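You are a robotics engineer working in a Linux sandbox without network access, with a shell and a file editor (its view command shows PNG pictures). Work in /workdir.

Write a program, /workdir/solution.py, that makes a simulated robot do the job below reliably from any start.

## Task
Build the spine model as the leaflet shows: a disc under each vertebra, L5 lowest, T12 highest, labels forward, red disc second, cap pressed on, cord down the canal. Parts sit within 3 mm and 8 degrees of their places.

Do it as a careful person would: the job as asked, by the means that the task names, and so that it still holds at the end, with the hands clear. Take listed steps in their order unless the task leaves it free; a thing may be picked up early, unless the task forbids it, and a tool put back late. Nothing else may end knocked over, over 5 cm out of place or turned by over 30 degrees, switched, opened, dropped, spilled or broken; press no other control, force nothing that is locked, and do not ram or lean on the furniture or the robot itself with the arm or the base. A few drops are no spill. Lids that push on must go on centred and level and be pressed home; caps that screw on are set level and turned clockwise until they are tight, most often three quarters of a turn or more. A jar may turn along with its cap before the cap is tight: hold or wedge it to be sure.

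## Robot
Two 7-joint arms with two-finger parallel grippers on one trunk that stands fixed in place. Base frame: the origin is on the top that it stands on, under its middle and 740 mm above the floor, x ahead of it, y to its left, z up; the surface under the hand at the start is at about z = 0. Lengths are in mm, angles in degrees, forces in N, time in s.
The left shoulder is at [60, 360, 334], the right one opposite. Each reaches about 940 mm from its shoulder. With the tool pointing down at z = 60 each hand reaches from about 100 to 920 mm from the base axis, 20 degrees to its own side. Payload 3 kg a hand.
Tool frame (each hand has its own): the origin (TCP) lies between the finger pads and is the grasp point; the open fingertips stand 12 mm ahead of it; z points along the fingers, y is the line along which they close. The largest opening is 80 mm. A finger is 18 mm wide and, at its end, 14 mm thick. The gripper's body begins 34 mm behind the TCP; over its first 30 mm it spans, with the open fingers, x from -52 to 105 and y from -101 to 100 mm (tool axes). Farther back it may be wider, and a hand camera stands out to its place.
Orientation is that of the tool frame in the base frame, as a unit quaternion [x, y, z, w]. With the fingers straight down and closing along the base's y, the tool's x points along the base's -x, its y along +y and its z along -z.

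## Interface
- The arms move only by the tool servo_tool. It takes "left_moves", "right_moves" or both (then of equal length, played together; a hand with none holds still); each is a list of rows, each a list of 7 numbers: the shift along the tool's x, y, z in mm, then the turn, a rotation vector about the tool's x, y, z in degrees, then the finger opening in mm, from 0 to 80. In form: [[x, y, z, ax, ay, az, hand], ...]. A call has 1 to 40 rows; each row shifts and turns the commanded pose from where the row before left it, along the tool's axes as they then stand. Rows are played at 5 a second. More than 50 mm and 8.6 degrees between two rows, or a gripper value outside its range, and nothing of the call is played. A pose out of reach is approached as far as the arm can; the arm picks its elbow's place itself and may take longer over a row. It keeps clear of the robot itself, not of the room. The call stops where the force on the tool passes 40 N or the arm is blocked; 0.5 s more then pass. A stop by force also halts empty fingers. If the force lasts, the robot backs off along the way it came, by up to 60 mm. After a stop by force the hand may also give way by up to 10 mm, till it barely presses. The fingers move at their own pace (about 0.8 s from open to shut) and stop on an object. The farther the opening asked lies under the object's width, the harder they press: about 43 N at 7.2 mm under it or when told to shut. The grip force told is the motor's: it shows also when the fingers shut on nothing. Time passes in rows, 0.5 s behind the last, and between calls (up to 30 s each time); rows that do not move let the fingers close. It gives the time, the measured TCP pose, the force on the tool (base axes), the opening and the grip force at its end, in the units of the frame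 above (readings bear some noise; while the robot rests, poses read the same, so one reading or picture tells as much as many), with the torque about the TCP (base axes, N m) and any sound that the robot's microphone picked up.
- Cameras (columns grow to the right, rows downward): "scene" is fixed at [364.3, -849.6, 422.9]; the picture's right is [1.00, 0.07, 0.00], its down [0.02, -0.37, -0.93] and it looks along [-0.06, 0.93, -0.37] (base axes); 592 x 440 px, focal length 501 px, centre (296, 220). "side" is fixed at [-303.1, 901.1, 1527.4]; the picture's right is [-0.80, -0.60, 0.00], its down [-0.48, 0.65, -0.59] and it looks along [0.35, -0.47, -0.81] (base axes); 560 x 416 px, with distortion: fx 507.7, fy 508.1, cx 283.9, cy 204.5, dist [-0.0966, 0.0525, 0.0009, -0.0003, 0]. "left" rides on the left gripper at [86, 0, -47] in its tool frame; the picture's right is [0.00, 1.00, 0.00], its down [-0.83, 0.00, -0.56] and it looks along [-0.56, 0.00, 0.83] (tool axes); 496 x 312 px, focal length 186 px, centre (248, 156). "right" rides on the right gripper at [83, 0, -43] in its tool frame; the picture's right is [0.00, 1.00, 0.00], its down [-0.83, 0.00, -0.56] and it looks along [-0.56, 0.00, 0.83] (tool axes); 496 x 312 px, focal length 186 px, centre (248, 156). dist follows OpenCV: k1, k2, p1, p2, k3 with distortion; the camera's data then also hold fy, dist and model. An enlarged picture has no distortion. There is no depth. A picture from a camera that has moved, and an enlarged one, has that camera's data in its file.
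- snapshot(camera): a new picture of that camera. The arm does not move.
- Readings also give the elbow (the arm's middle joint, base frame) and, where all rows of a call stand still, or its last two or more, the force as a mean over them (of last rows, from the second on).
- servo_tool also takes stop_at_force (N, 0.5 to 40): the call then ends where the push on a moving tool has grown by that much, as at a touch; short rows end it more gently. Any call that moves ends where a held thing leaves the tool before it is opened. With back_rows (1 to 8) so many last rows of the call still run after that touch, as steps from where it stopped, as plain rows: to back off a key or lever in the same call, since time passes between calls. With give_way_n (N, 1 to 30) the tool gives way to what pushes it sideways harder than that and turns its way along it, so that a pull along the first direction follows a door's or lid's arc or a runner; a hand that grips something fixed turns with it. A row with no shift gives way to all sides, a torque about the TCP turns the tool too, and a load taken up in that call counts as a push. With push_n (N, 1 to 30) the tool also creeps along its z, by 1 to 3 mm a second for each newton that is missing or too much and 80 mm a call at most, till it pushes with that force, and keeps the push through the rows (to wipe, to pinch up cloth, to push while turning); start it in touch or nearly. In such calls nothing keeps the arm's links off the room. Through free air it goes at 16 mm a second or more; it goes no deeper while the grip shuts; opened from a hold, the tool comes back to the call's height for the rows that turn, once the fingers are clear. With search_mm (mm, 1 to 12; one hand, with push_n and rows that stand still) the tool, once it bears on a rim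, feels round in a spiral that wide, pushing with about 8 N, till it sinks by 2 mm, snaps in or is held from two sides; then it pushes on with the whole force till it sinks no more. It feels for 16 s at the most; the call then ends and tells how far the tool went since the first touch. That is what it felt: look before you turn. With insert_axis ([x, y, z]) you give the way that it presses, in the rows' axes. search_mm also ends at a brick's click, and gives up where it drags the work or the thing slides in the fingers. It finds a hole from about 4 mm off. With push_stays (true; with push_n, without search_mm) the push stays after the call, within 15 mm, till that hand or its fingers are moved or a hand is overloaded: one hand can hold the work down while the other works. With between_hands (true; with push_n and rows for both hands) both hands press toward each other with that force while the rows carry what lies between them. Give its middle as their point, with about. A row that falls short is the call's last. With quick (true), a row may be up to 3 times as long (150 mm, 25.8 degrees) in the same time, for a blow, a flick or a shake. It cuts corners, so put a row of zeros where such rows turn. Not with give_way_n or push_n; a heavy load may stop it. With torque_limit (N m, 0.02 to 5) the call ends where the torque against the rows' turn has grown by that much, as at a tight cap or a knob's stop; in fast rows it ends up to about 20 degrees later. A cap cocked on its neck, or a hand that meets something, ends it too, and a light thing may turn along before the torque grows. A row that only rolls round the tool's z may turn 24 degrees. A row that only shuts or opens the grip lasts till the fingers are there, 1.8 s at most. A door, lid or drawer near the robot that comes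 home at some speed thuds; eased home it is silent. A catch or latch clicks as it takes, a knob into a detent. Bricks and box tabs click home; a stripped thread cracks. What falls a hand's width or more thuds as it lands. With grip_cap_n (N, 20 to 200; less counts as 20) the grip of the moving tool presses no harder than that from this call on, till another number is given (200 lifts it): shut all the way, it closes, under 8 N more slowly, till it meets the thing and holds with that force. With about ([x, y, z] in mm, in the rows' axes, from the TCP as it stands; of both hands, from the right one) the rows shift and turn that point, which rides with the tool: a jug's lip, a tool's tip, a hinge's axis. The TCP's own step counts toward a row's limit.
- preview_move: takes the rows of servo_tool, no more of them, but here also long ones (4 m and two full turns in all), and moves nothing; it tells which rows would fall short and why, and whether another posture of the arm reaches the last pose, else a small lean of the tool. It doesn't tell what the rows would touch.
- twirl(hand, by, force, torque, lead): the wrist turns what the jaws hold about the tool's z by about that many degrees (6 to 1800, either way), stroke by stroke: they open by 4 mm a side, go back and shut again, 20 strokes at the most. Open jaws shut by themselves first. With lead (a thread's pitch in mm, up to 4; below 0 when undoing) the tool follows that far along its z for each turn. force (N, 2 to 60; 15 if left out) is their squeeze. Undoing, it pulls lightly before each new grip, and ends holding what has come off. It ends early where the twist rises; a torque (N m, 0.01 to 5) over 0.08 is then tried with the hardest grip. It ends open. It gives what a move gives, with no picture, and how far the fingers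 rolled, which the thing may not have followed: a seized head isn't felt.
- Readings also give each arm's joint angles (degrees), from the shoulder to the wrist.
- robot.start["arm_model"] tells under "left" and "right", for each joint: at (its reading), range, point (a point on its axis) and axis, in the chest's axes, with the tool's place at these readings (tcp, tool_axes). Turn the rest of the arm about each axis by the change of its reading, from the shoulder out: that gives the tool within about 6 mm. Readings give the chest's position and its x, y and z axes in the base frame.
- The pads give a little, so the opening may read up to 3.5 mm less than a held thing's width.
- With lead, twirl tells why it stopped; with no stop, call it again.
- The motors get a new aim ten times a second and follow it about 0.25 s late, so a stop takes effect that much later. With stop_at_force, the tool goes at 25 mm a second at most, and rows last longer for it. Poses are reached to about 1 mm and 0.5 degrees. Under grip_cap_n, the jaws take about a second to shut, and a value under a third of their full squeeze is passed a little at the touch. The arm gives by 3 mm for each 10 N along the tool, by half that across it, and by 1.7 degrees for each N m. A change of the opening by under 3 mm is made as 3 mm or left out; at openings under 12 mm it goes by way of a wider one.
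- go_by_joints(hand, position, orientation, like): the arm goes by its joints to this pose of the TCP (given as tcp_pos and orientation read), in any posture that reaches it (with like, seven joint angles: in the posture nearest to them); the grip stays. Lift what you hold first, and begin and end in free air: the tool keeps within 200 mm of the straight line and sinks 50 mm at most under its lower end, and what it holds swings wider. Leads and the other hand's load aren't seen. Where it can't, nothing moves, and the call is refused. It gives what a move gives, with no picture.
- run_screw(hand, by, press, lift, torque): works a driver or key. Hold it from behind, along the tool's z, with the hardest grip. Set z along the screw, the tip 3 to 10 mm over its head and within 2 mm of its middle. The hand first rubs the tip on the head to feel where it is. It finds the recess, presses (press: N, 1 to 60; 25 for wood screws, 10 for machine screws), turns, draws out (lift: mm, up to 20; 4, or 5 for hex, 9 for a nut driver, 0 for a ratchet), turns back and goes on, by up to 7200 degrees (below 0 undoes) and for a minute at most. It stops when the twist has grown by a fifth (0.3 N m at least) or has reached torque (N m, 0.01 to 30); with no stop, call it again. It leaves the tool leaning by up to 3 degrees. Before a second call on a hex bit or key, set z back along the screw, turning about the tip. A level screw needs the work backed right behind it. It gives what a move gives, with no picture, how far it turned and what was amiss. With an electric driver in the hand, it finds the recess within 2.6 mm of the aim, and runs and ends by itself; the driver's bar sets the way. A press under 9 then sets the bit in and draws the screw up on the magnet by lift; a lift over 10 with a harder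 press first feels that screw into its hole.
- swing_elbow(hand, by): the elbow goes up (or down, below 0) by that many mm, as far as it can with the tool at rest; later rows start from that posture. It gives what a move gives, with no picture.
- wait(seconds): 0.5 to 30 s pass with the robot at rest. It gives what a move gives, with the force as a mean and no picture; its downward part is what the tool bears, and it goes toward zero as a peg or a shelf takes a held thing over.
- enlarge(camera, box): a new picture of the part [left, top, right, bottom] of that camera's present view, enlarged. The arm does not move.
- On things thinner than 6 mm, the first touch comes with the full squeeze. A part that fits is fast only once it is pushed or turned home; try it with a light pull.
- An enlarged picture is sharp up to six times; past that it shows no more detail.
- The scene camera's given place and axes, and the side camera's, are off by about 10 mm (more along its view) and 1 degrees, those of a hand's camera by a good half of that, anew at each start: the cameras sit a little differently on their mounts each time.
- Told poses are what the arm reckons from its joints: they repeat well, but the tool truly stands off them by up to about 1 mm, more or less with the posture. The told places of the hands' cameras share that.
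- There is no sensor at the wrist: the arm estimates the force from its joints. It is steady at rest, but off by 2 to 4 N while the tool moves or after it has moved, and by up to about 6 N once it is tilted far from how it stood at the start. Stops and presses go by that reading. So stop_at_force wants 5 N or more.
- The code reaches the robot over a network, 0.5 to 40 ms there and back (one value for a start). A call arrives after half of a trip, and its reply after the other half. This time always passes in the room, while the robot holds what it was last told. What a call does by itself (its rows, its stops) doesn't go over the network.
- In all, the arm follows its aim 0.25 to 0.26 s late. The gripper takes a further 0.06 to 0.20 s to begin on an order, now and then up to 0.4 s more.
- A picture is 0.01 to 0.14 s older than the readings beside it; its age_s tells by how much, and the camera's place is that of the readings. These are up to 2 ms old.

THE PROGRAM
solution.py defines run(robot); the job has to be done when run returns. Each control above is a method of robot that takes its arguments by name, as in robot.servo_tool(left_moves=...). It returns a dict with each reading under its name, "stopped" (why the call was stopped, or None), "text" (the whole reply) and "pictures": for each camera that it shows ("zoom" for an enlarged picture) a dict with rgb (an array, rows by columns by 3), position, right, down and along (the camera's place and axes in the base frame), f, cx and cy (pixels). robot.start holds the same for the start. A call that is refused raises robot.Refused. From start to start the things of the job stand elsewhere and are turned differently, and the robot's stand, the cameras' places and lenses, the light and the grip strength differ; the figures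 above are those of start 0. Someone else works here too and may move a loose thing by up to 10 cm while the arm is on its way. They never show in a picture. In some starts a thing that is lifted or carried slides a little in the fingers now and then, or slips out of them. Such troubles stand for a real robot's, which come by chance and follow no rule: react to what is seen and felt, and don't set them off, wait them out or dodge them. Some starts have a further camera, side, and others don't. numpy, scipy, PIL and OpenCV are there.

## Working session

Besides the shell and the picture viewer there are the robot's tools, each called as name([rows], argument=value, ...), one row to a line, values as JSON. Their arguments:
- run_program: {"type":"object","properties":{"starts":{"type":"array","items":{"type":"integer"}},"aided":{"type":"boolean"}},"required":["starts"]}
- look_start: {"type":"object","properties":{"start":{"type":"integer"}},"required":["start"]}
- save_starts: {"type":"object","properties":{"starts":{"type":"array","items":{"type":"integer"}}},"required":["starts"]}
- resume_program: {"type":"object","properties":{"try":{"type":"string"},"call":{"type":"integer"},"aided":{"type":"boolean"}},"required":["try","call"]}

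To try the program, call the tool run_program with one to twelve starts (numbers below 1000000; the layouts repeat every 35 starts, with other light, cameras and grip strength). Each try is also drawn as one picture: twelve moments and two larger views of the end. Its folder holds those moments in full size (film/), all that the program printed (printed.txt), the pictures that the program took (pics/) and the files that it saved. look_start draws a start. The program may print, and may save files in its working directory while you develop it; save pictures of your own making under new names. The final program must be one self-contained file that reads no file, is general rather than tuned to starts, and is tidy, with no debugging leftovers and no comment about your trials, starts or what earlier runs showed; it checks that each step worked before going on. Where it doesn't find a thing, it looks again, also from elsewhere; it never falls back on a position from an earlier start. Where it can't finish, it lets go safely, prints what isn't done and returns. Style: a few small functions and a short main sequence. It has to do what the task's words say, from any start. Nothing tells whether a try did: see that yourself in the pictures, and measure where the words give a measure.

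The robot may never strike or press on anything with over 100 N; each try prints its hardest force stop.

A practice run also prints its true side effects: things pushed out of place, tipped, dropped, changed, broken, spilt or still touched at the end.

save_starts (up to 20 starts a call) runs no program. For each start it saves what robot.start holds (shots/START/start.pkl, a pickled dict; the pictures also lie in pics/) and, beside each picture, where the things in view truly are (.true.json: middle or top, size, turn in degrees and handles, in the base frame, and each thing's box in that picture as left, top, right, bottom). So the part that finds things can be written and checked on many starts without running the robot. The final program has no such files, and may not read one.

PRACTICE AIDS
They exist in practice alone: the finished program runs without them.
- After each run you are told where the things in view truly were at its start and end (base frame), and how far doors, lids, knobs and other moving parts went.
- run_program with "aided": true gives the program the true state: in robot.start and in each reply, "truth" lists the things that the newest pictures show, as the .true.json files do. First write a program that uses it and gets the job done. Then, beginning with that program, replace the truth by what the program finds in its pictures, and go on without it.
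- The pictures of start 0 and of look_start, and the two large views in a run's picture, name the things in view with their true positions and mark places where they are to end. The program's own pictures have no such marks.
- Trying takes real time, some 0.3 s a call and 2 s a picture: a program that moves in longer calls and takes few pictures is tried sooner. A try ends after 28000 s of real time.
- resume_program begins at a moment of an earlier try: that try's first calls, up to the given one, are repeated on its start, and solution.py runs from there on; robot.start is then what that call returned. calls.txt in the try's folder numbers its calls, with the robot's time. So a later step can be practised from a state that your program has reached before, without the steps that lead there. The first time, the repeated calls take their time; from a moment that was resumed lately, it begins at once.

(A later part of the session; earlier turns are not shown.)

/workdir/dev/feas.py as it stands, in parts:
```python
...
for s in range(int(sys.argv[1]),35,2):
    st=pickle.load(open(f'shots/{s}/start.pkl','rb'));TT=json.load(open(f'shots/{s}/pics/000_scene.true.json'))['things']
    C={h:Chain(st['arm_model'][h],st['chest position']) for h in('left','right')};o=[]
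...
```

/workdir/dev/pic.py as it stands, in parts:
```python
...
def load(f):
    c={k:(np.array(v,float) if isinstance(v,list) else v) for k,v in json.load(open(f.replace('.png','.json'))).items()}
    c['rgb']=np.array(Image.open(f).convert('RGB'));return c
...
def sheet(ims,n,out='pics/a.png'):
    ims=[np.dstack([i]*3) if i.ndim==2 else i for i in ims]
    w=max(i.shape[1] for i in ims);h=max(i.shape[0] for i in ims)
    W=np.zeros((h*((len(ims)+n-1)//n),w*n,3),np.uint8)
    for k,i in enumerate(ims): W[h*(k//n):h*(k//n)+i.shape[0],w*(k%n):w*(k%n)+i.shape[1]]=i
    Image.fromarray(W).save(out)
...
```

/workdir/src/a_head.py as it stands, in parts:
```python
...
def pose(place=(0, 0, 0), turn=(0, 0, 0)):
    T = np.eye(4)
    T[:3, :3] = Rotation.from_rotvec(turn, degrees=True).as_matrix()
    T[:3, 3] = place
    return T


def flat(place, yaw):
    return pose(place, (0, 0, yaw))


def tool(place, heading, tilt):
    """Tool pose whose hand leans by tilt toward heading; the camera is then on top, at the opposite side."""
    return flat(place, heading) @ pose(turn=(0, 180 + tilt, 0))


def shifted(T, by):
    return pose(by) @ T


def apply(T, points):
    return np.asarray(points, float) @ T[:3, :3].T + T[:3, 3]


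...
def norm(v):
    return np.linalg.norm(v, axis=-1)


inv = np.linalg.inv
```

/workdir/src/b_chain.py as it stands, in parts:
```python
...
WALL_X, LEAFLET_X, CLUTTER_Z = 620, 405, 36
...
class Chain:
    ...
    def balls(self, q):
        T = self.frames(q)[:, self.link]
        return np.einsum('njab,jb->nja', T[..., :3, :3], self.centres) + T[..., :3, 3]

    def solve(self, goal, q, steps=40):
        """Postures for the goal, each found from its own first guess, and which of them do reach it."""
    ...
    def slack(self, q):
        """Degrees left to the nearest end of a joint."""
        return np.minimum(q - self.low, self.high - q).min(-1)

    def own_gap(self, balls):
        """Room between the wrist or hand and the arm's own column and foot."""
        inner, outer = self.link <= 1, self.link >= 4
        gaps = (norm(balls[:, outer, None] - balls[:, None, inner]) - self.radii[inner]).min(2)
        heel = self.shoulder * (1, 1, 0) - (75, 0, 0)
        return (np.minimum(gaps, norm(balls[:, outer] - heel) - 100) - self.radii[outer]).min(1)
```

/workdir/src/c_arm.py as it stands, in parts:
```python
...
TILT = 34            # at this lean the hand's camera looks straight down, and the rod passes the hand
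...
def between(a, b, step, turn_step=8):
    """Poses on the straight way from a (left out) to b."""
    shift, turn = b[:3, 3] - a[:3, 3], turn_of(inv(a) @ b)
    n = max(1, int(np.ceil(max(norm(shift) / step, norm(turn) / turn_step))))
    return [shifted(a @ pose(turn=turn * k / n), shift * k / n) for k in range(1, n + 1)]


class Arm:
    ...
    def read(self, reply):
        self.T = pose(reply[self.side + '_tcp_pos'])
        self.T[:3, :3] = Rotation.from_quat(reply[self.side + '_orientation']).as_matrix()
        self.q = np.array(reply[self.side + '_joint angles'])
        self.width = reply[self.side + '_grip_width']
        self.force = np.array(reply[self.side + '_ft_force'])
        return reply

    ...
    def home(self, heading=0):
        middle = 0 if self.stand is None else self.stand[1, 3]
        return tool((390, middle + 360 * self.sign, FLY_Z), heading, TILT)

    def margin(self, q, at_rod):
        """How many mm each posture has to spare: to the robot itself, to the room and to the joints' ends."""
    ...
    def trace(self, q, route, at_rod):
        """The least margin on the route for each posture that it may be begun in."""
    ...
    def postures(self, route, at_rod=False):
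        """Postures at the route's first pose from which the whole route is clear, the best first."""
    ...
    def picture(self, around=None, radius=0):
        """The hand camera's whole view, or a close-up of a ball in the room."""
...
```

View /workdir/pics/a.png

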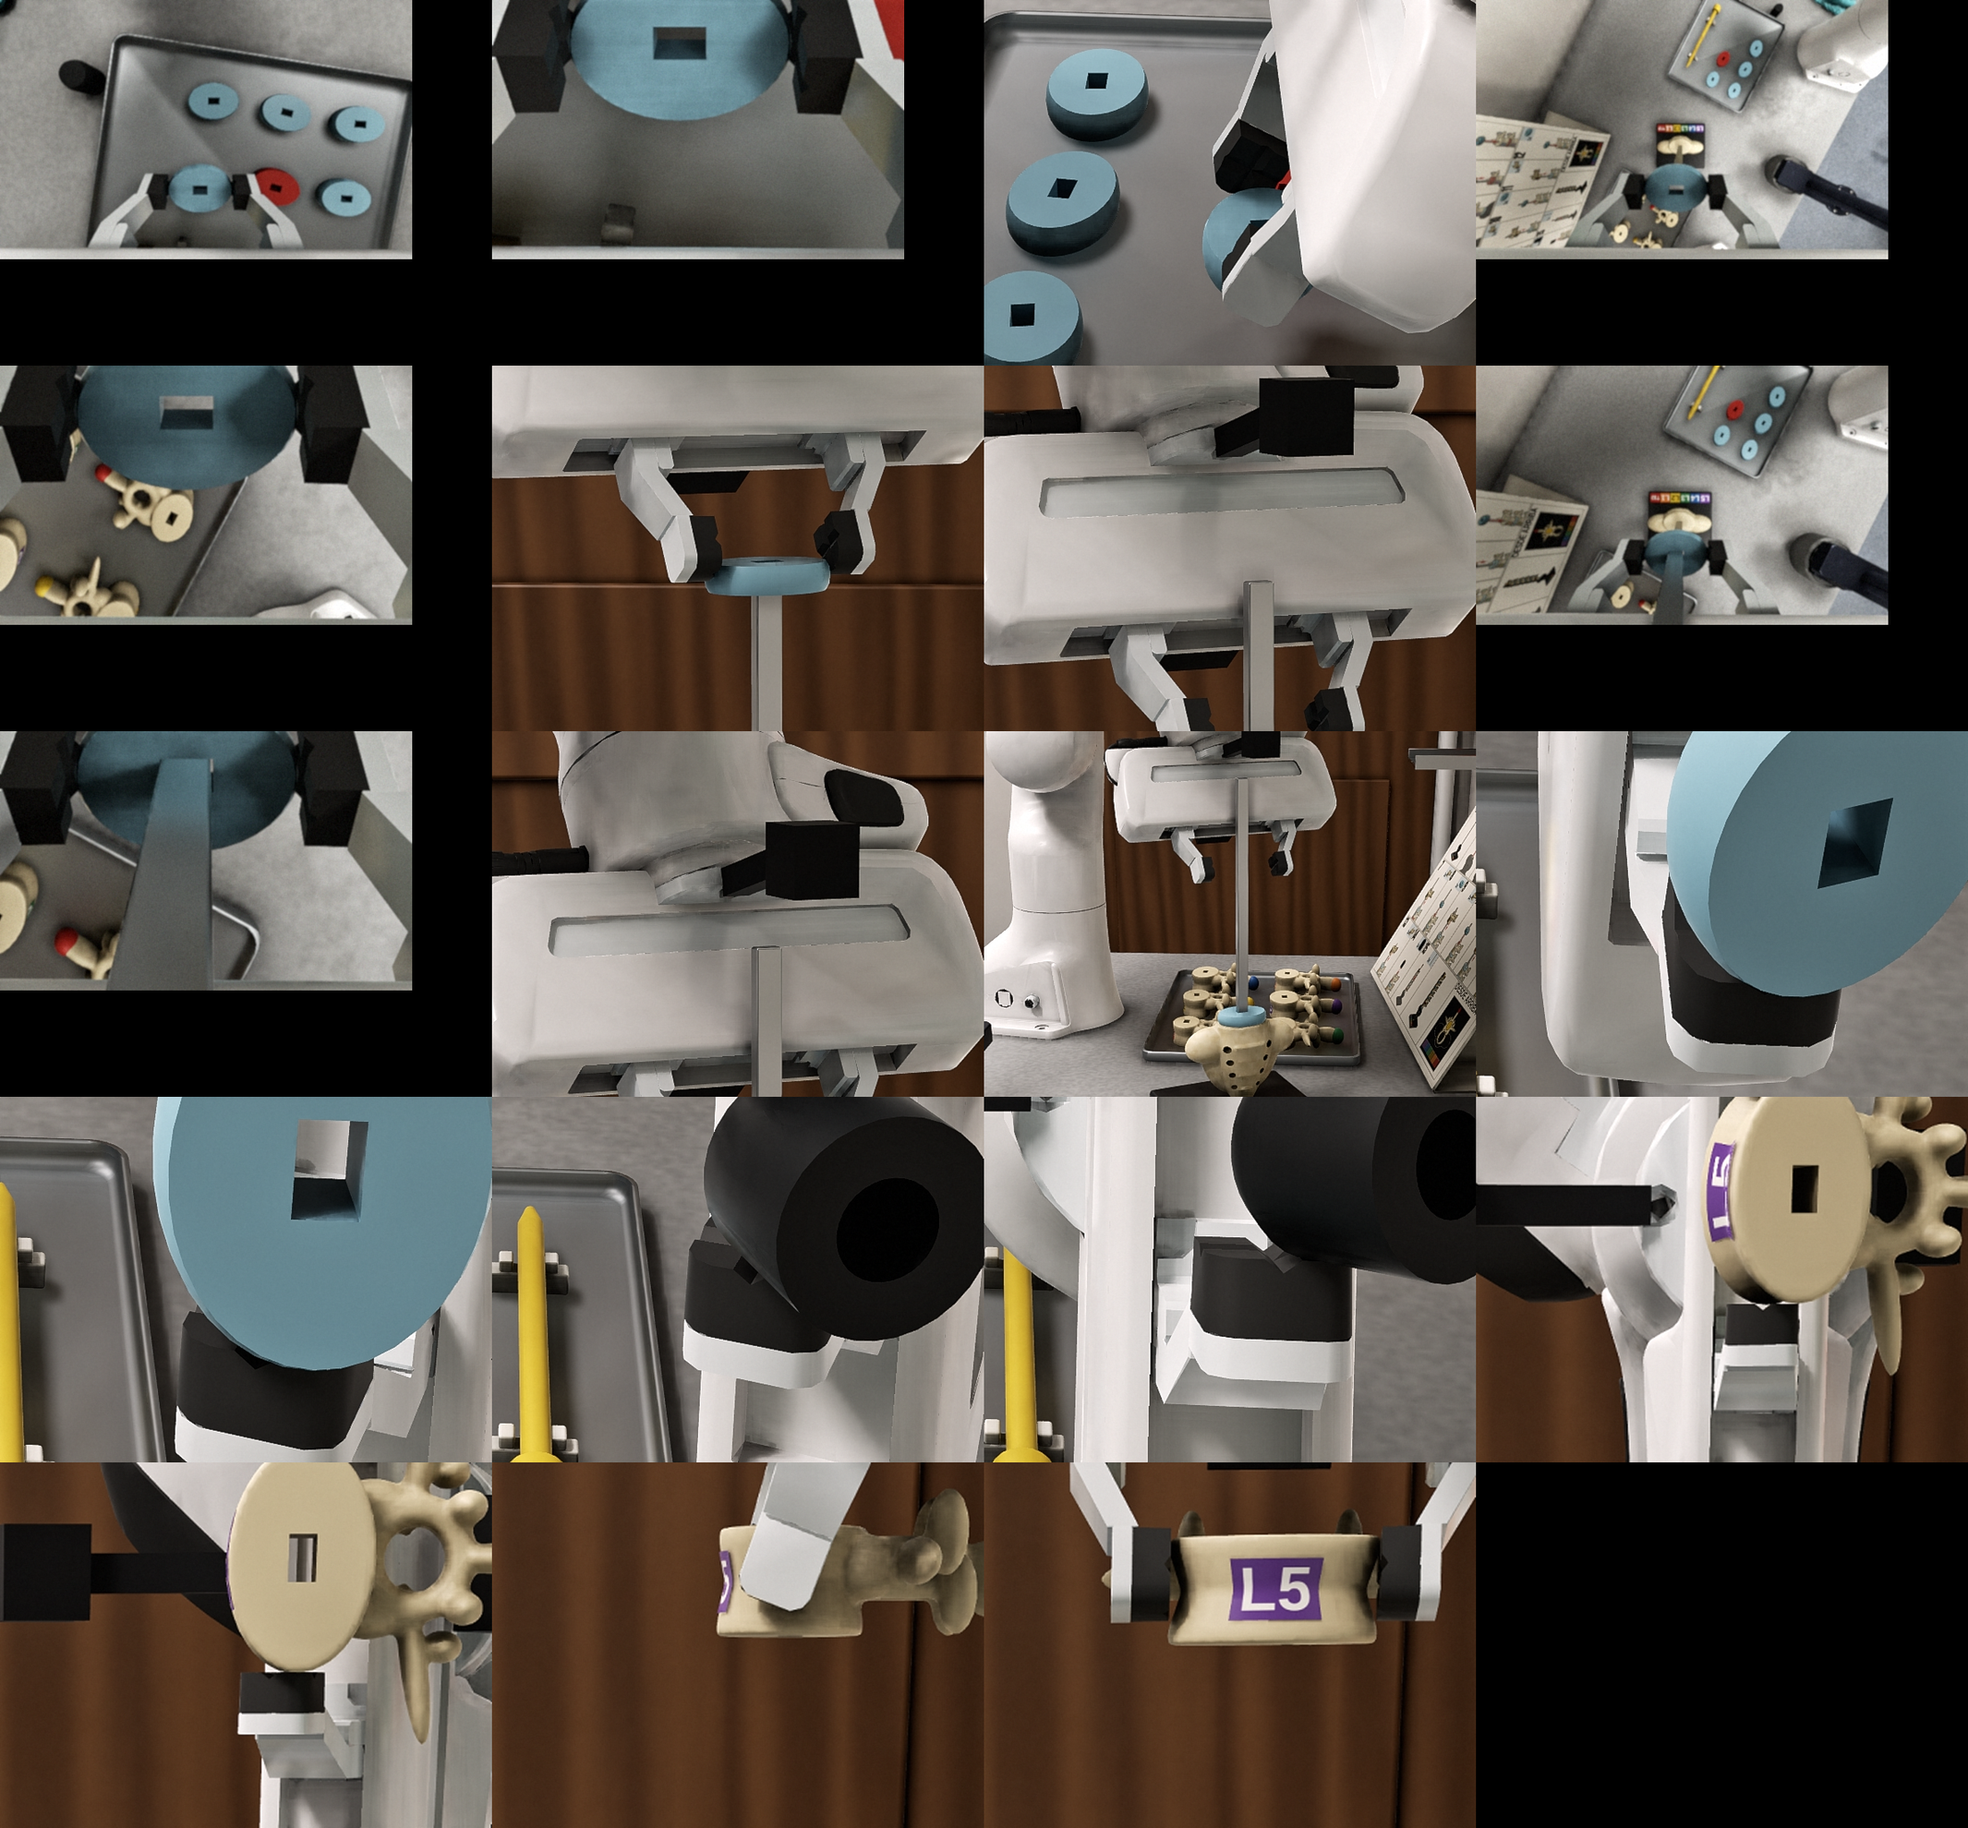

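```bash
cd /workdir && sed -i 's/middle + 360 \* self.sign/middle + 420 * self.sign/' src/c_arm.py && cat > dev/feas2.py <<'E'
import glob,pickle,json,sys,time
exec(''.join(open(f).read() for f in sorted(glob.glob('src/[a-d]_*.py'))))
ROD_TOP=321
class Rb: pass
def best(A,route,at_rod=False):
    q=A.postures(route,at_rod)
    return int(A.trace(q,route,at_rod).max()) if len(q) else None
BODY_GAP=30
for s in map(int,sys.argv[1:]):
    rb=Rb();rb.start=pickle.load(open(f'shots/{s}/start.pkl','rb'))
    TT=json.load(open(f'shots/{s}/pics/000_scene.true.json'))['things']
    L,R=Arm(rb,'left'),Arm(rb,'right');L.other=R;R.other=L
    st=[t for t in TT if 'sacrum' in t['name']][0]
    S=flat(np.array(st['centre'])*(1,1,0),st['yaw'])@pose((0,-10,0));L.stand=R.stand=S
    for A in (L,R):
        for g in between(A.T,A.home(),40): A.q=A.chain.solve(g,A.q,4)[0][0]
        A.T=A.home()
    t0=time.time()
    def rod(A,d,t=TILT):
        T=S@tool((0,0,385),d,t)
        H=T.copy();H[:3,3]=A.home()[:3,3]
        return best(A,[H,shifted(T,(S[:3,3]-(T@A.mount)[:3,3])*(1,1,0)),T,S@tool((0,0,270),d,t)],True)
    o=f"{s} st{S[:2,3].round()} y{st['yaw']:.0f} L F/B {rod(L,90)},{rod(L,270)} R {[rod(R,d) for d in (90,270,0,180)]}"
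    def pick(A,G):
        H=G.copy();H[:3,3]=A.home()[:3,3]
        return best(A,[H,shifted(G,(0,0,70))@pose((0,0,-40)),shifted(G,(0,0,35)),G])
    for t in TT:
        if 'vert' in t['name']:
            P=flat((*t['centre'][:2],29),t['yaw'])@pose((0,-27,0))
            r=norm((P[:3,3]-L.chain.shoulder)[:2])
            if abs(t['yaw']+90)<15 and r>200: continue
            res=[pick(L,P@tool((0,0,0),d,TILT)) for d in (90,270)]
            o+=f" | {t['name'][:3]} r{r:.0f} y{t['yaw']:.0f} {res}"
            if max(v or 0 for v in res)<8: o+=str([pick(L,P@tool((0,0,0),d,tt)) for tt in (48,10) for d in (90,270)])
    print(o.replace('None','-'),round(time.time()-t0),flush=True)
E
export OMP_NUM_THREADS=1 OPENBLAS_NUM_THREADS=1; (python dev/feas2.py $(seq 0 17) > /tmp/a.txt &  python dev/feas2.py $(seq 18 34) > /tmp/b.txt; wait); cat /tmp/a.txt /tmp/b.txt
```

```text
0 st[301.  59.] y27 L F/B 5,32 R [15, 32, 31, 11] | blu r192 y-94 [16, -] | yel r163 y-85 [6, -][-, -, -, -] | red r191 y-90 [0, -][-, -, -, -] 2
1 st[186.  61.] y68 L F/B -,32 R [-, 32, 31, -] | blu r217 y70 [-, 27] | yel r163 y-84 [7, -][-, -, -, -] | red r235 y102 [-, 39] 1
2 st[194.  33.] y-80 L F/B 15,- R [15, -, 31, 31] | blu r185 y-94 [15, -] | yel r165 y-85 [8, -] 1
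3 st[228.  39.] y-115 L F/B 15,- R [15, 16, -, 31] | blu r193 y-93 [16, -] | yel r163 y-84 [7, -][-, -, -, -] | red r189 y-89 [13, -] 1
4 st[264.  18.] y94 L F/B 1,32 R [8, 32, 31, 31] | blu r176 y-94 [10, -] | yel r164 y-85 [7, -][-, -, -, -] 1
5 st[207.  66.] y29 L F/B -,32 R [-, 32, 31, 0] | blu r229 y-4 [35, -] | yel r168 y-85 [11, -] 1
6 st[ 209. -149.] y159 L F/B -,32 R [-, 32, -, 31] | blu r193 y-92 [15, -] | ora r333 y5 [-, -][-, -, -, -] | red r405 y28 [-, 1][-, -, 23, 41] 1
7 st[175.  53.] y-84 L F/B 15,- R [15, -, 30, 10] | blu r233 y97 [-, 42] | yel r162 y-81 [6, -][-, -, -, -] | red r195 y-86 [17, -] 1
8 st[219.   9.] y4 L F/B 15,32 R [15, 32, 31, -] | blu r187 y-96 [16, -] | yel r161 y-87 [5, -][-, -, -, -] | red r195 y-92 [9, -] 1
9 st[210.  67.] y115 L F/B 6,32 R [2, 32, -, 31] | blu r190 y-94 [18, -] | yel r168 y-85 [11, -] 1
10 st[208.  29.] y121 L F/B 7,32 R [-, 32, 28, 31] | yel r162 y-88 [6, -][-, -, -, -] | red r181 y-93 [8, -] 1
11 st[337.  49.] y71 L F/B 0,32 R [15, 32, 31, 8] | blu r169 y-90 [8, -] | yel r156 y-81 [-, -][-, -, -, -] 1
12 st[230.  61.] y149 L F/B 15,32 R [5, 32, 31, 31] | blu r172 y-93 [7, -][-, -, -, -] | yel r158 y-84 [3, -][-, -, -, -] 1
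13 st[192. -24.] y162 L F/B 15,32 R [-, 32, -, 31] | blu r182 y12 [-, -][-, 3, -, -] | yel r186 y-179 [-, -][15, -, -, -] 1
14 st[ 194. -175.] y41 L F/B -,- R [8, -, 31, -] | red r389 y3 [-, -][-, -, 6, 9] 1
15 st[187.  74.] y104 L F/B -,32 R [6, 32, -, 31] | blu r188 y-94 [12, -] | yel r157 y-85 [5, -][-, -, -, -] | ora r315 y3 [-, -][-, -, -, -] | red r184 y-90 [9, -] 2
16 st[175.  36.] y-157 L F/B 15,- R [15, 6, -, 31] | blu r196 y-96 [17, -] | gre r354 y93 [-, -][-, -, -, -] | yel r160 y-87 [5, -][-, -, -, -] | red r183 y-92 [9, -] 2
17 st[257.  77.] y166 L F/B 15,20 R [-, 32, 31, 31] | blu r192 y-96 [14, -] | yel r157 y-87 [4, -][-, -, -, -] | red r182 y-92 [-, -][-, -, -, -] 2
18 st[182.  33.] y141 L F/B 7,32 R [-, 32, 2, 31] | blu r191 y-94 [18, -] | gre r340 y2 [-, -][-, -, -, -] | yel r168 y-85 [11, -] 1
19 st[314.  33.] y1 L F/B 15,32 R [15, 32, 31, 17] | blu r203 y-12 [13, -] | yel r170 y-88 [11, -] 1
20 st[279.  49.] y-20 L F/B 15,32 R [15, -, 31, 31] | blu r173 y-91 [11, -] | yel r168 y-82 [1, -][-, -, -, -] 1
21 st[256.  49.] y-36 L F/B 15,32 R [15, 6, 31, 31] | blu r230 y89 [-, 41] | yel r157 y-85 [-, -][-, -, -, -] | red r195 y-90 [-, -][-, -, -, -] 2
22 st[309.  74.] y90 L F/B -,32 R [15, 32, 28, 31] | blu r180 y-90 [12, -] | yel r162 y-81 [-, -][-, -, -, -] 1
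23 st[318.  31.] y12 L F/B 15,32 R [15, 32, 31, 12] | blu r191 y-94 [18, -] | yel r169 y-85 [11, -] 1
24 st[308.  39.] y62 L F/B -,32 R [15, 32, 31, -] | blu r182 y-94 [11, -] | yel r158 y-85 [4, -][-, -, -, -] | red r193 y-90 [0, -][-, -, -, -] 2
25 st[256.  47.] y175 L F/B 15,22 R [15, 32, 18, 31] | blu r186 y-93 [12, -] | yel r158 y-84 [5, -][-, -, -, -] | red r189 y-89 [12, -] 1
26 st[192. -61.] y-53 L F/B 15,14 R [15, -, 27, 21] | blu r153 y-91 [1, -][-, -, -, -] | yel r180 y-82 [3, -][-, -, -, -] 1
27 st[ 309. -171.] y-106 L F/B 15,32 R [15, -, -, 31] | ora r306 y-20 [-, -][-, -, -, -] 1
28 st[ 324. -148.] y-118 L F/B 15,31 R [15, 12, -, 31] | blu r200 y-89 [16, -] 1
29 st[328.  40.] y-29 L F/B 15,32 R [15, -, 31, 31] | blu r189 y-90 [14, -] | yel r161 y-81 [7, -][-, -, -, -] | red r190 y-86 [8, -] 1
30 st[246.  10.] y-65 L F/B 15,23 R [15, -, 31, 31] | blu r157 y-94 [3, -][-, -, -, -] | yel r172 y-85 [0, -][-, -, -, -] 1
31 st[170. -27.] y32 L F/B -,32 R [15, 26, 31, -] | blu r118 y-95 [-, -][-, -, -, -] | yel r140 y-86 [-, -][-, -, -, -] | red r250 y86 [-, 36] 1
32 st[299.  57.] y111 L F/B 15,32 R [11, 32, 31, 31] | blu r174 y-91 [9, -] | yel r162 y-82 [7, -][-, -, -, -] | ora r300 y-106 [14, -] | red r235 y70 [-, -][-, -, -, -] 2
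33 st[209. -23.] y15 L F/B -,32 R [15, 23, 31, -] | blu r158 y-91 [4, -][-, -, -, -] | yel r172 y-82 [-, -][-, -, -, -] 1
34 st[304.  35.] y-51 L F/B 15,32 R [15, 8, 31, 31] | blu r187 y-91 [14, -] | yel r161 y-82 [7, -][-, -, -, -] | red r193 y-87 [10, -] 1
```

```bash
cd /workdir && cat > dev/feas2.py <<'E'
import glob,pickle,json,sys,time
exec(''.join(open(f).read() for f in sorted(glob.glob('src/[a-d]_*.py'))).replace('-80 - y','LY - y'))
ROD_TOP=321
class Rb: pass
def best(A,route,at_rod=False):
    q=A.postures(route,at_rod)
    return int(A.trace(q,route,at_rod).max()) if len(q) else None
BODY_GAP=30
for s in map(int,sys.argv[1:]):
    rb=Rb();rb.start=pickle.load(open(f'shots/{s}/start.pkl','rb'))
    TT=json.load(open(f'shots/{s}/pics/000_scene.true.json'))['things']
    L,R=Arm(rb,'left'),Arm(rb,'right');L.other=R;R.other=L
    st=[t for t in TT if 'sacrum' in t['name']][0]
    dx=[t['centre'][0]-684 for t in TT if 'health' in t['name']];dx=dx[0] if dx else 0
    S=flat(np.array(st['centre'])*(1,1,0),st['yaw'])@pose((0,-10,0));L.stand=R.stand=S
    LEAFLET_X=450+dx;LY=S[1,3]+30;WALL_X=665+dx
    for A in (L,R):
        for g in between(A.T,A.home(),40): A.q=A.chain.solve(g,A.q,4)[0][0]
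        A.T=A.home()
    t0=time.time()
    def rod(A,d,t=TILT):
        T=S@tool((0,0,365),d,t)
        H=T.copy();H[:3,3]=A.home()[:3,3]
        return best(A,[H,shifted(T,(S[:3,3]-(T@A.mount)[:3,3])*(1,1,0)),T,S@tool((0,0,270),d,t)],True)
    o=f"{s} dx{dx:.0f} y{st['yaw']:.0f} L {[rod(L,d,t) for t in (34,15) for d in (90,270)]}"
    def pick(A,G):
        H=G.copy();H[:3,3]=A.home()[:3,3]
        return best(A,[H,shifted(G,(0,0,70))@pose((0,0,-40)),shifted(G,(0,0,35)),G])
    for t in TT:
        if 'vert' in t['name']:
            P=flat((*t['centre'][:2],29),t['yaw'])@pose((0,-27,0))
            r=norm((P[:3,3]-L.chain.shoulder)[:2])
            res=[pick(L,P@tool((0,0,0),d,TILT)) for d in (90,270)]
            if max(v or 0 for v in res)<13:
                alt=sorted([(pick(L,P@tool((0,y,0),d,tt)) or -1,y,d,tt) for y in (0,50) for tt in (48,34,17,0) for d in (90,270)])[::-1]
                o+=f" | {t['name'][:3]} r{r:.0f} y{t['yaw']:.0f} {alt[0]} n{sum(a[0]>=13 for a in alt)}"
    print(o.replace('None','-').replace(', ',','),flush=True)
E
export OMP_NUM_THREADS=1 OPENBLAS_NUM_THREADS=1; (python dev/feas2.py $(seq 0 17) > /tmp/a.txt &  python dev/feas2.py $(seq 18 34) > /tmp/b.txt; wait); cat /tmp/a.txt /tmp/b.txt
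```

```text
0 dx0 y27 L [6,32,-,22] | yel r163 y-85 (36,50,90,34) n3 | red r191 y-90 (26,50,90,48) n3
1 dx0 y68 L [-,32,4,22] | yel r163 y-84 (41,50,90,34) n3
2 dx0 y-80 L [15,-,22,22] | yel r165 y-85 (43,50,90,34) n3 | red r201 y-90 (42,50,90,34) n3
3 dx0 y-115 L [15,-,22,16] | yel r163 y-84 (43,50,90,34) n3
4 dx0 y94 L [-,32,22,22] | blu r176 y-94 (41,50,90,34) n3 | yel r164 y-85 (41,50,90,34) n3 | red r206 y-90 (42,50,90,34) n3
5 dx0 y29 L [-,32,-,22] | yel r168 y-85 (38,50,90,34) n3 | red r202 y-90 (44,50,90,34) n3
6 dx0 y159 L [-,32,-,15] | ora r333 y5 (6,50,270,0) n0 | red r405 y28 (57,0,270,0) n7
7 dx0 y-84 L [15,-,22,18] | yel r162 y-81 (35,50,90,34) n3
8 dx0 y4 L [15,32,4,22] | yel r161 y-87 (40,50,90,34) n3 | red r195 y-92 (40,50,90,34) n3
9 dx0 y115 L [1,32,22,22] | yel r168 y-85 (45,50,90,34) n3
10 dx0 y121 L [5,32,22,22] | yel r162 y-88 (40,50,90,34) n3 | red r181 y-93 (40,50,90,34) n3
11 dx0 y71 L [-,32,22,22] | blu r169 y-90 (36,50,90,34) n3 | yel r156 y-81 (32,50,90,48) n3 | red r200 y-86 (32,50,90,48) n3
12 dx0 y149 L [15,32,22,22] | blu r172 y-93 (37,50,90,34) n3 | yel r158 y-84 (37,50,90,34) n3 | red r201 y-89 (38,50,90,34) n3
13 dx0 y162 L [15,32,22,22] | blu r182 y12 (3,0,270,48) n0 | yel r186 y-179 (15,0,90,48) n1
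14 dx0 y41 L [-,-,-,-] | red r389 y3 (20,50,270,0) n1
15 dx0 y104 L [-,32,19,22] | blu r188 y-94 (37,50,90,34) n3 | yel r157 y-85 (37,50,90,34) n3 | red r184 y-90 (42,50,90,34) n3
16 dx0 y-157 L [15,-,22,-] | gre r354 y93 (51,50,270,17) n4 | yel r160 y-87 (41,50,90,34) n3 | red r183 y-92 (41,50,90,34) n3
17 dx0 y166 L [15,20,22,22] | yel r157 y-87 (37,50,90,34) n3 | red r182 y-92 (32,50,90,48) n3
18 dx0 y141 L [4,32,22,22] | yel r168 y-85 (45,50,90,34) n3
19 dx0 y1 L [15,32,22,22] | yel r170 y-88 (38,50,90,34) n3 | red r207 y-93 (9,50,90,48) n0
20 dx0 y-20 L [15,32,22,22] | blu r173 y-91 (40,50,90,34) n3 | yel r168 y-82 (33,50,90,34) n3 | red r215 y-87 (14,50,90,48) n1
21 dx0 y-36 L [15,32,22,22] | yel r157 y-85 (32,50,90,48) n3 | red r195 y-90 (25,50,90,48) n2
22 dx0 y90 L [-,32,22,22] | blu r180 y-90 (39,50,90,34) n3 | yel r162 y-81 (33,50,90,34) n3 | red r200 y-86 (21,50,90,48) n2
23 dx0 y12 L [15,32,21,22] | yel r169 y-85 (38,50,90,34) n3 | red r202 y-90 (32,50,90,48) n3
24 dx0 y62 L [-,32,22,22] | blu r182 y-94 (42,50,90,34) n3 | yel r158 y-85 (32,50,90,48) n3 | red r193 y-90 (34,50,90,34) n3
25 dx0 y175 L [15,22,22,22] | blu r186 y-93 (43,50,90,34) n3 | yel r158 y-84 (38,50,90,34) n3 | red r189 y-89 (39,50,90,34) n3
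26 dx0 y-53 L [15,10,22,22] | blu r153 y-91 (33,50,90,34) n3 | yel r180 y-82 (40,50,90,34) n3
27 dx0 y-106 L [15,32,22,22]
28 dx0 y-118 L [15,30,22,22]
29 dx0 y-29 L [15,32,22,22] | yel r161 y-81 (35,50,90,34) n3 | red r190 y-86 (35,50,90,34) n3
30 dx0 y-65 L [15,21,22,22] | blu r157 y-94 (33,50,90,34) n3 | yel r172 y-85 (34,50,90,34) n3 | red r234 y-90 (19,50,90,48) n2
31 dx-50 y32 L [-,32,19,22] | blu r118 y-95 (8,50,90,34) n0 | yel r140 y-86 (8,50,90,34) n0
32 dx0 y111 L [11,32,22,22] | blu r174 y-91 (39,50,90,34) n3 | yel r162 y-82 (39,50,90,34) n3 | red r235 y70 (2,50,270,34) n0
33 dx0 y15 L [-,32,-,22] | blu r158 y-91 (34,50,90,34) n3 | yel r172 y-82 (40,50,90,34) n3
34 dx0 y-51 L [15,32,22,22] | yel r161 y-82 (39,50,90,34) n3 | red r193 y-87 (37,50,90,34) n3
```

```bash
cd /workdir && cat > dev/feas3.py <<'E'
import sys
sys.argv=[0,sys.argv[1]]
exec(open('dev/feas2.py').read())
np.set_printoptions(precision=0,suppress=True,linewidth=200)
def why(A,T,at_rod,n=600):
    g=np.random.default_rng(1).uniform(A.chain.low,A.chain.high,(n,7))
    q,ok=A.chain.solve(T,g);q=q[ok];m=A.margin(q,at_rod)
    print('reached',len(q),'pos',(m>0).sum())
    for i in np.argsort(-m)[:4]: print(q[i],int(m[i]),'own',int(A.chain.own_gap(A.chain.balls(q[i]))[0]),'slack',int(A.chain.slack(q[i])))
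print(L.chain.low,L.chain.high)
for d in (90,270):
  for t in (34,15):
    for z in (365,270):
        print(d,t,z);why(L,S@tool((0,0,z),d,t),True)
E
python dev/feas3.py 14
```

```text
14 dx0 y41 L [-,-,-,-] | red r389 y3 (20,50,270,0) n1
[-164.  -99. -164.    6. -164.  -33. -209.] [164.  99. 164. 174. 164. 179. 119.]
90 34 365
reached 227 pos 127
[-139.   15. -144.  138.  -17.   25. -138.] 12 own 154 slack 19
[  86.  -12.   -8.  137.  -36.   29. -124.] 12 own 158 slack 37
[ -14.   55.  111.  132.  -85.   72. -100.] 12 own 168 slack 42
[-143.   16. -140.  138.  -14.   25. -139.] 12 own 154 slack 20
90 34 270
reached 330 pos 0
[ 91.  15.  -3. 111. 141. -33.  69.] -14 own 205 slack 0
[ 91.  15.  -3. 111. 141. -33.  69.] -14 own 205 slack 0
[ 91.  15.  -3. 111. 141. -33.  69.] -14 own 205 slack 0
[ 91.  15.  -3. 111. 141. -33.  69.] -14 own 205 slack 0
90 15 365
reached 250 pos 131
[-133.    8. -150.  126.   -4.   48. -150.] 10 own 179 slack 13
[ 155.  -25.  -71.  124.  -38.   58. -126.] 10 own 183 slack 8
[ -25.   24.  110.  124.  -38.   57. -126.] 10 own 183 slack 50
[ 129.  -11.  -50.  125.  -21.   51. -138.] 10 own 180 slack 34
90 15 270
reached 254 pos 0
[-138.    1. -145.  133.  -12.   35. -143.] -24 own 165 slack 18
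[ 164.   -6.  -87.  132.  -22.   36. -136.] -24 own 166 slack 0
[ 164.   -6.  -87.  132.  -22.   36. -136.] -24 own 166 slack 0
[ 164.   -6.  -87.  132.  -22.   36. -136.] -24 own 166 slack 0
270 34 365
reached 268 pos 0
[-151.  -95.  -54.   78.  -64.  138.   79.] -3 own 243 slack 3
[-126.  -22. -159.   84.    7.  106.   27.] -3 own 238 slack 4
[-152.  -31. -123.   84.   -6.  106.   38.] -3 own 238 slack 11
[ 27.  92. 122.  78. -61. 136.  77.] -3 own 243 slack 6
270 34 270
reached 266 pos 0
[-135.  -27. -149.   94.    2.   93.   28.] -35 own 228 slack 15
[-123.  -24. -164.   94.    7.   94.   24.] -35 own 228 slack 0
[-161.  -95.  -70.   88.  -62.  125.   73.] -35 own 234 slack 3
[119.  40. -62.  91.  38. 106.   1.] -35 own 231 slack 45
270 15 365
reached 284 pos 168
[-141.  -10. -143.  102.    1.   84.   27.] 3 own 218 slack 21
[-125.   -8. -160.  102.    4.   84.   25.] 3 own 218 slack 4
[-159.  -94.  -56.   95.  -74.  129.   76.] 3 own 227 slack 4
[138.  22. -75. 101.  25.  89.   9.] 3 own 220 slack 25
270 15 270
reached 266 pos 0
[134.  27. -68. 109.  30.  78.   5.] -35 own 208 slack 29
[133.  25. -66. 109.  28.  77.   7.] -35 own 208 slack 31
[141.  44. -83. 107.  45.  88.  -5.] -35 own 211 slack 22
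[133.  25. -66. 109.  28.  77.   7.] -35 own 208 slack 31
```

```bash
cd /workdir && cat > dev/data.py <<'E'
import pickle,glob,sys,numpy as np,cv2
sys.path.insert(0,'dev')
from pic import sheet
exec(''.join(open(f).read() for f in sorted(glob.glob('src/[a-e]_*.py'))))
np.set_printoptions(precision=2,suppress=True,linewidth=220)
DATA={int(f.split('start')[1].split('/')[0]):pickle.load(open(f,'rb')) for f in sorted(glob.glob('runs/01[01]_*/data.pkl'))}
E
cat > dev/v2.py <<'E'
exec(open('dev/data.py').read())
def ch(rgb): 
    l=np.log(np.asarray(rgb,float)+4);return np.stack([l[...,0]-l[...,1],l[...,2]-l[...,1]],-1)
for s,d in DATA.items():
    o=[]
    for side in('left','right'):
        w=np.median(ch(d[side]['rgb'][:200,100:400]).reshape(-1,2),0)
        z=np.array([np.median(ch(d[k]['rgb']).reshape(-1,2),0) for k in d if k not in('left','right','truth') and not k.startswith('rod') and (('vert' in k or 'sacr' in k)==(side=='left'))])
        o+=[w,z.mean(0),z.std(0),'|']
    print(s,*o)
E
python dev/v2.py
```

```text
1 [ 0.03 -0.06] [ 0.03 -0.06] [0.01 0.01] | [ 0.02 -0.07] [-0.   -0.06] [0.01 0.01] |
31 [ 0.03 -0.09] [ 0.03 -0.09] [0.   0.01] | [ 0.   -0.07] [-0.01 -0.05] [0.01 0.01] |
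32 [ 0.   -0.03] [-0.   -0.04] [0.01 0.01] | [ 0.04 -0.05] [ 0.03 -0.04] [0.01 0.01] |
5 [-0.05  0.07] [-0.06  0.07] [0. 0.] | [-0.02  0.03] [-0.03  0.04] [0.01 0.  ] |
6 [ 0.04 -0.03] [ 0.04 -0.03] [0.01 0.01] | [ 0.03 -0.02] [ 0.02 -0.01] [0.01 0.01] |
8 [ 0.03 -0.08] [ 0.02 -0.09] [0.01 0.  ] | [-0.01 -0.03] [-0.02 -0.03] [0.01 0.  ] |
13 [ 0.06 -0.05] [ 0.07 -0.06] [0. 0.] | [ 0.08 -0.08] [ 0.06 -0.06] [0.01 0.01] |
16 [ 0.06 -0.05] [ 0.05 -0.06] [0.01 0.01] | [ 0.04 -0.05] [ 0.02 -0.04] [0.01 0.01] |
2 [ 0.05 -0.02] [ 0.04 -0.02] [0. 0.] | [-0.06  0.06] [-0.06  0.06] [0. 0.] |
27 [-0.01  0.  ] [-0.01 -0.  ] [0. 0.] | [ 0.   -0.01] [-0.  0.] [0. 0.] |
34 [ 0.   -0.03] [-0.   -0.03] [0.01 0.01] | [ 0.   -0.03] [-0.01 -0.02] [0.01 0.01] |
```

```bash
cd /workdir && cat > src/d_pic.py <<'E'
# ---------------------------------------------------------------- pictures

def told_pose(data):
    T = pose(data['position'])
    T[:3, :3] = Rotation.from_matrix(np.column_stack([data['right'], data['down'], data['along']])).as_matrix()
    return T


class Picture:
    def __init__(self, data, fix=np.eye(4), white=1):
        self.rgb = ((data['rgb'] + 1.0) / white).astype(np.float32)
        self.f, self.centre = data['f'], np.array([data['cx'], data['cy']])
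        self.told = told_pose(data)
        self.pose = self.told @ fix

    def pixels(self, points):
        p = apply(inv(self.pose), points)
        return self.centre + self.f * p[..., :2] / np.maximum(p[..., 2:], 1)

    def colours(self, points):
        """The colour seen at each point of a grid of points; black outside the picture."""
        return cv2.remap(self.rgb, (self.pixels(points) - 0.5).astype(np.float32), None, cv2.INTER_LINEAR)


class Plan:
    """What a picture shows on the x-y plane of a pose, as a square map around the pose's origin."""

    def __init__(self, picture, T, half, mm):
        steps = np.arange(-half, half + mm / 2, mm)
        self.mm = mm
        self.points = apply(T, np.stack([*np.meshgrid(steps, steps), np.zeros((len(steps),) * 2)], -1))
        self.rgb = picture.colours(self.points)
        self.hue, self.saturation, self.value = cv2.split(cv2.cvtColor(self.rgb, cv2.COLOR_RGB2HSV))


E
cat >> dev/data.py <<'E'
def white(d,side):
    rgb=d[side]['rgb'][:200,100:400]+1.;return np.median((rgb/rgb[...,1:2]).reshape(-1,3),0)
def side_of(k): return 'left' if 'vert' in k or 'sacr' in k or 'left' in k else 'right'
def pic(s,k): return Picture(DATA[s][k],white=white(DATA[s],side_of(k)))
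def u8(a): return np.clip(a,0,255).astype(np.uint8)
E
cat > dev/v2.py <<'E'
exec(open('dev/data.py').read())
from collections import defaultdict
C=defaultdict(list);ims=[]
for s,d in DATA.items():
    for i,t in enumerate(d['truth']):
        k=f"{t['name']}{i}"
        if k not in d: continue
        p=pic(s,k);T=flat(t['centre'],t['yaw'])
        def add(n,T,h,top=.5):
            pl=Plan(p,T,h,.5);m=(pl.saturation*np.minimum(pl.value,80))>=np.quantile(pl.saturation*np.minimum(pl.value,80),top)
            c=np.median(pl.rgb[m],0);C[n].append(cv2.cvtColor(c[None,None].astype(np.float32),cv2.COLOR_RGB2HSV)[0,0])
        if 'disc' in k: add(t['name'],T,10)
        if 'vert' in k:
            add('ivory',T@pose((0,-27,9)),10);add(t['name'],T@pose((0,36,0)),14,.93)
        if 'cord' in k: add('cord',T,14,.8)
        if 'sacr' in k: ims.append(u8(Plan(p,flat((*t['centre'][:2],12),t['yaw']),80,.5).rgb))
for n,v in C.items():
    v=np.array(v);v[:,0]=(v[:,0]+40)%360-40;print(n,v.min(0),np.median(v,0),v.max(0))
for s in (13,2,16,27):
    t=DATA[s]['truth'][0];ims.append(u8(Plan(pic(s,'rodleft0'),flat((*t['centre'][:2],12),t['yaw']),80,.5).rgb))
sheet(ims,5)
E
rm pics/a.png; python dev/v2.py
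```

```text
spinal disc [189.99   0.17 138.21] [196.96   0.26 179.89] [202.78   0.32 263.64]
ivory [ 39.14   0.11 155.48] [ 42.76   0.22 200.46] [ 86.56   0.28 254.74]
purple-tipped vertebra [271.12   0.48  78.26] [274.36   0.53  91.66] [283.9    0.59 122.41]
bulging disc [  2.48   0.67 122.25] [  3.44   0.72 159.87] [  3.95   0.74 177.28]
blue-tipped vertebra [212.29   0.69  86.61] [216.17   0.74  96.74] [216.86   0.78 123.67]
green-tipped vertebra [128.     0.5   69.04] [133.02   0.55  82.66] [137.55   0.59 103.89]
yellow-tipped vertebra [ 42.65   0.77 104.59] [ 43.57   0.83 121.13] [ 45.36   0.87 159.92]
orange-tipped vertebra [ 24.07   0.79 129.02] [ 24.94   0.84 153.84] [ 25.79   0.87 217.34]
red-tipped vertebra [ 2.81  0.73 97.46] [  4.18   0.84 102.34] [  5.23   0.86 126.78]
cord [ 45.72   0.72 153.71] [ 47.45   0.75 185.5 ] [ 50.31   0.77 215.01]
```

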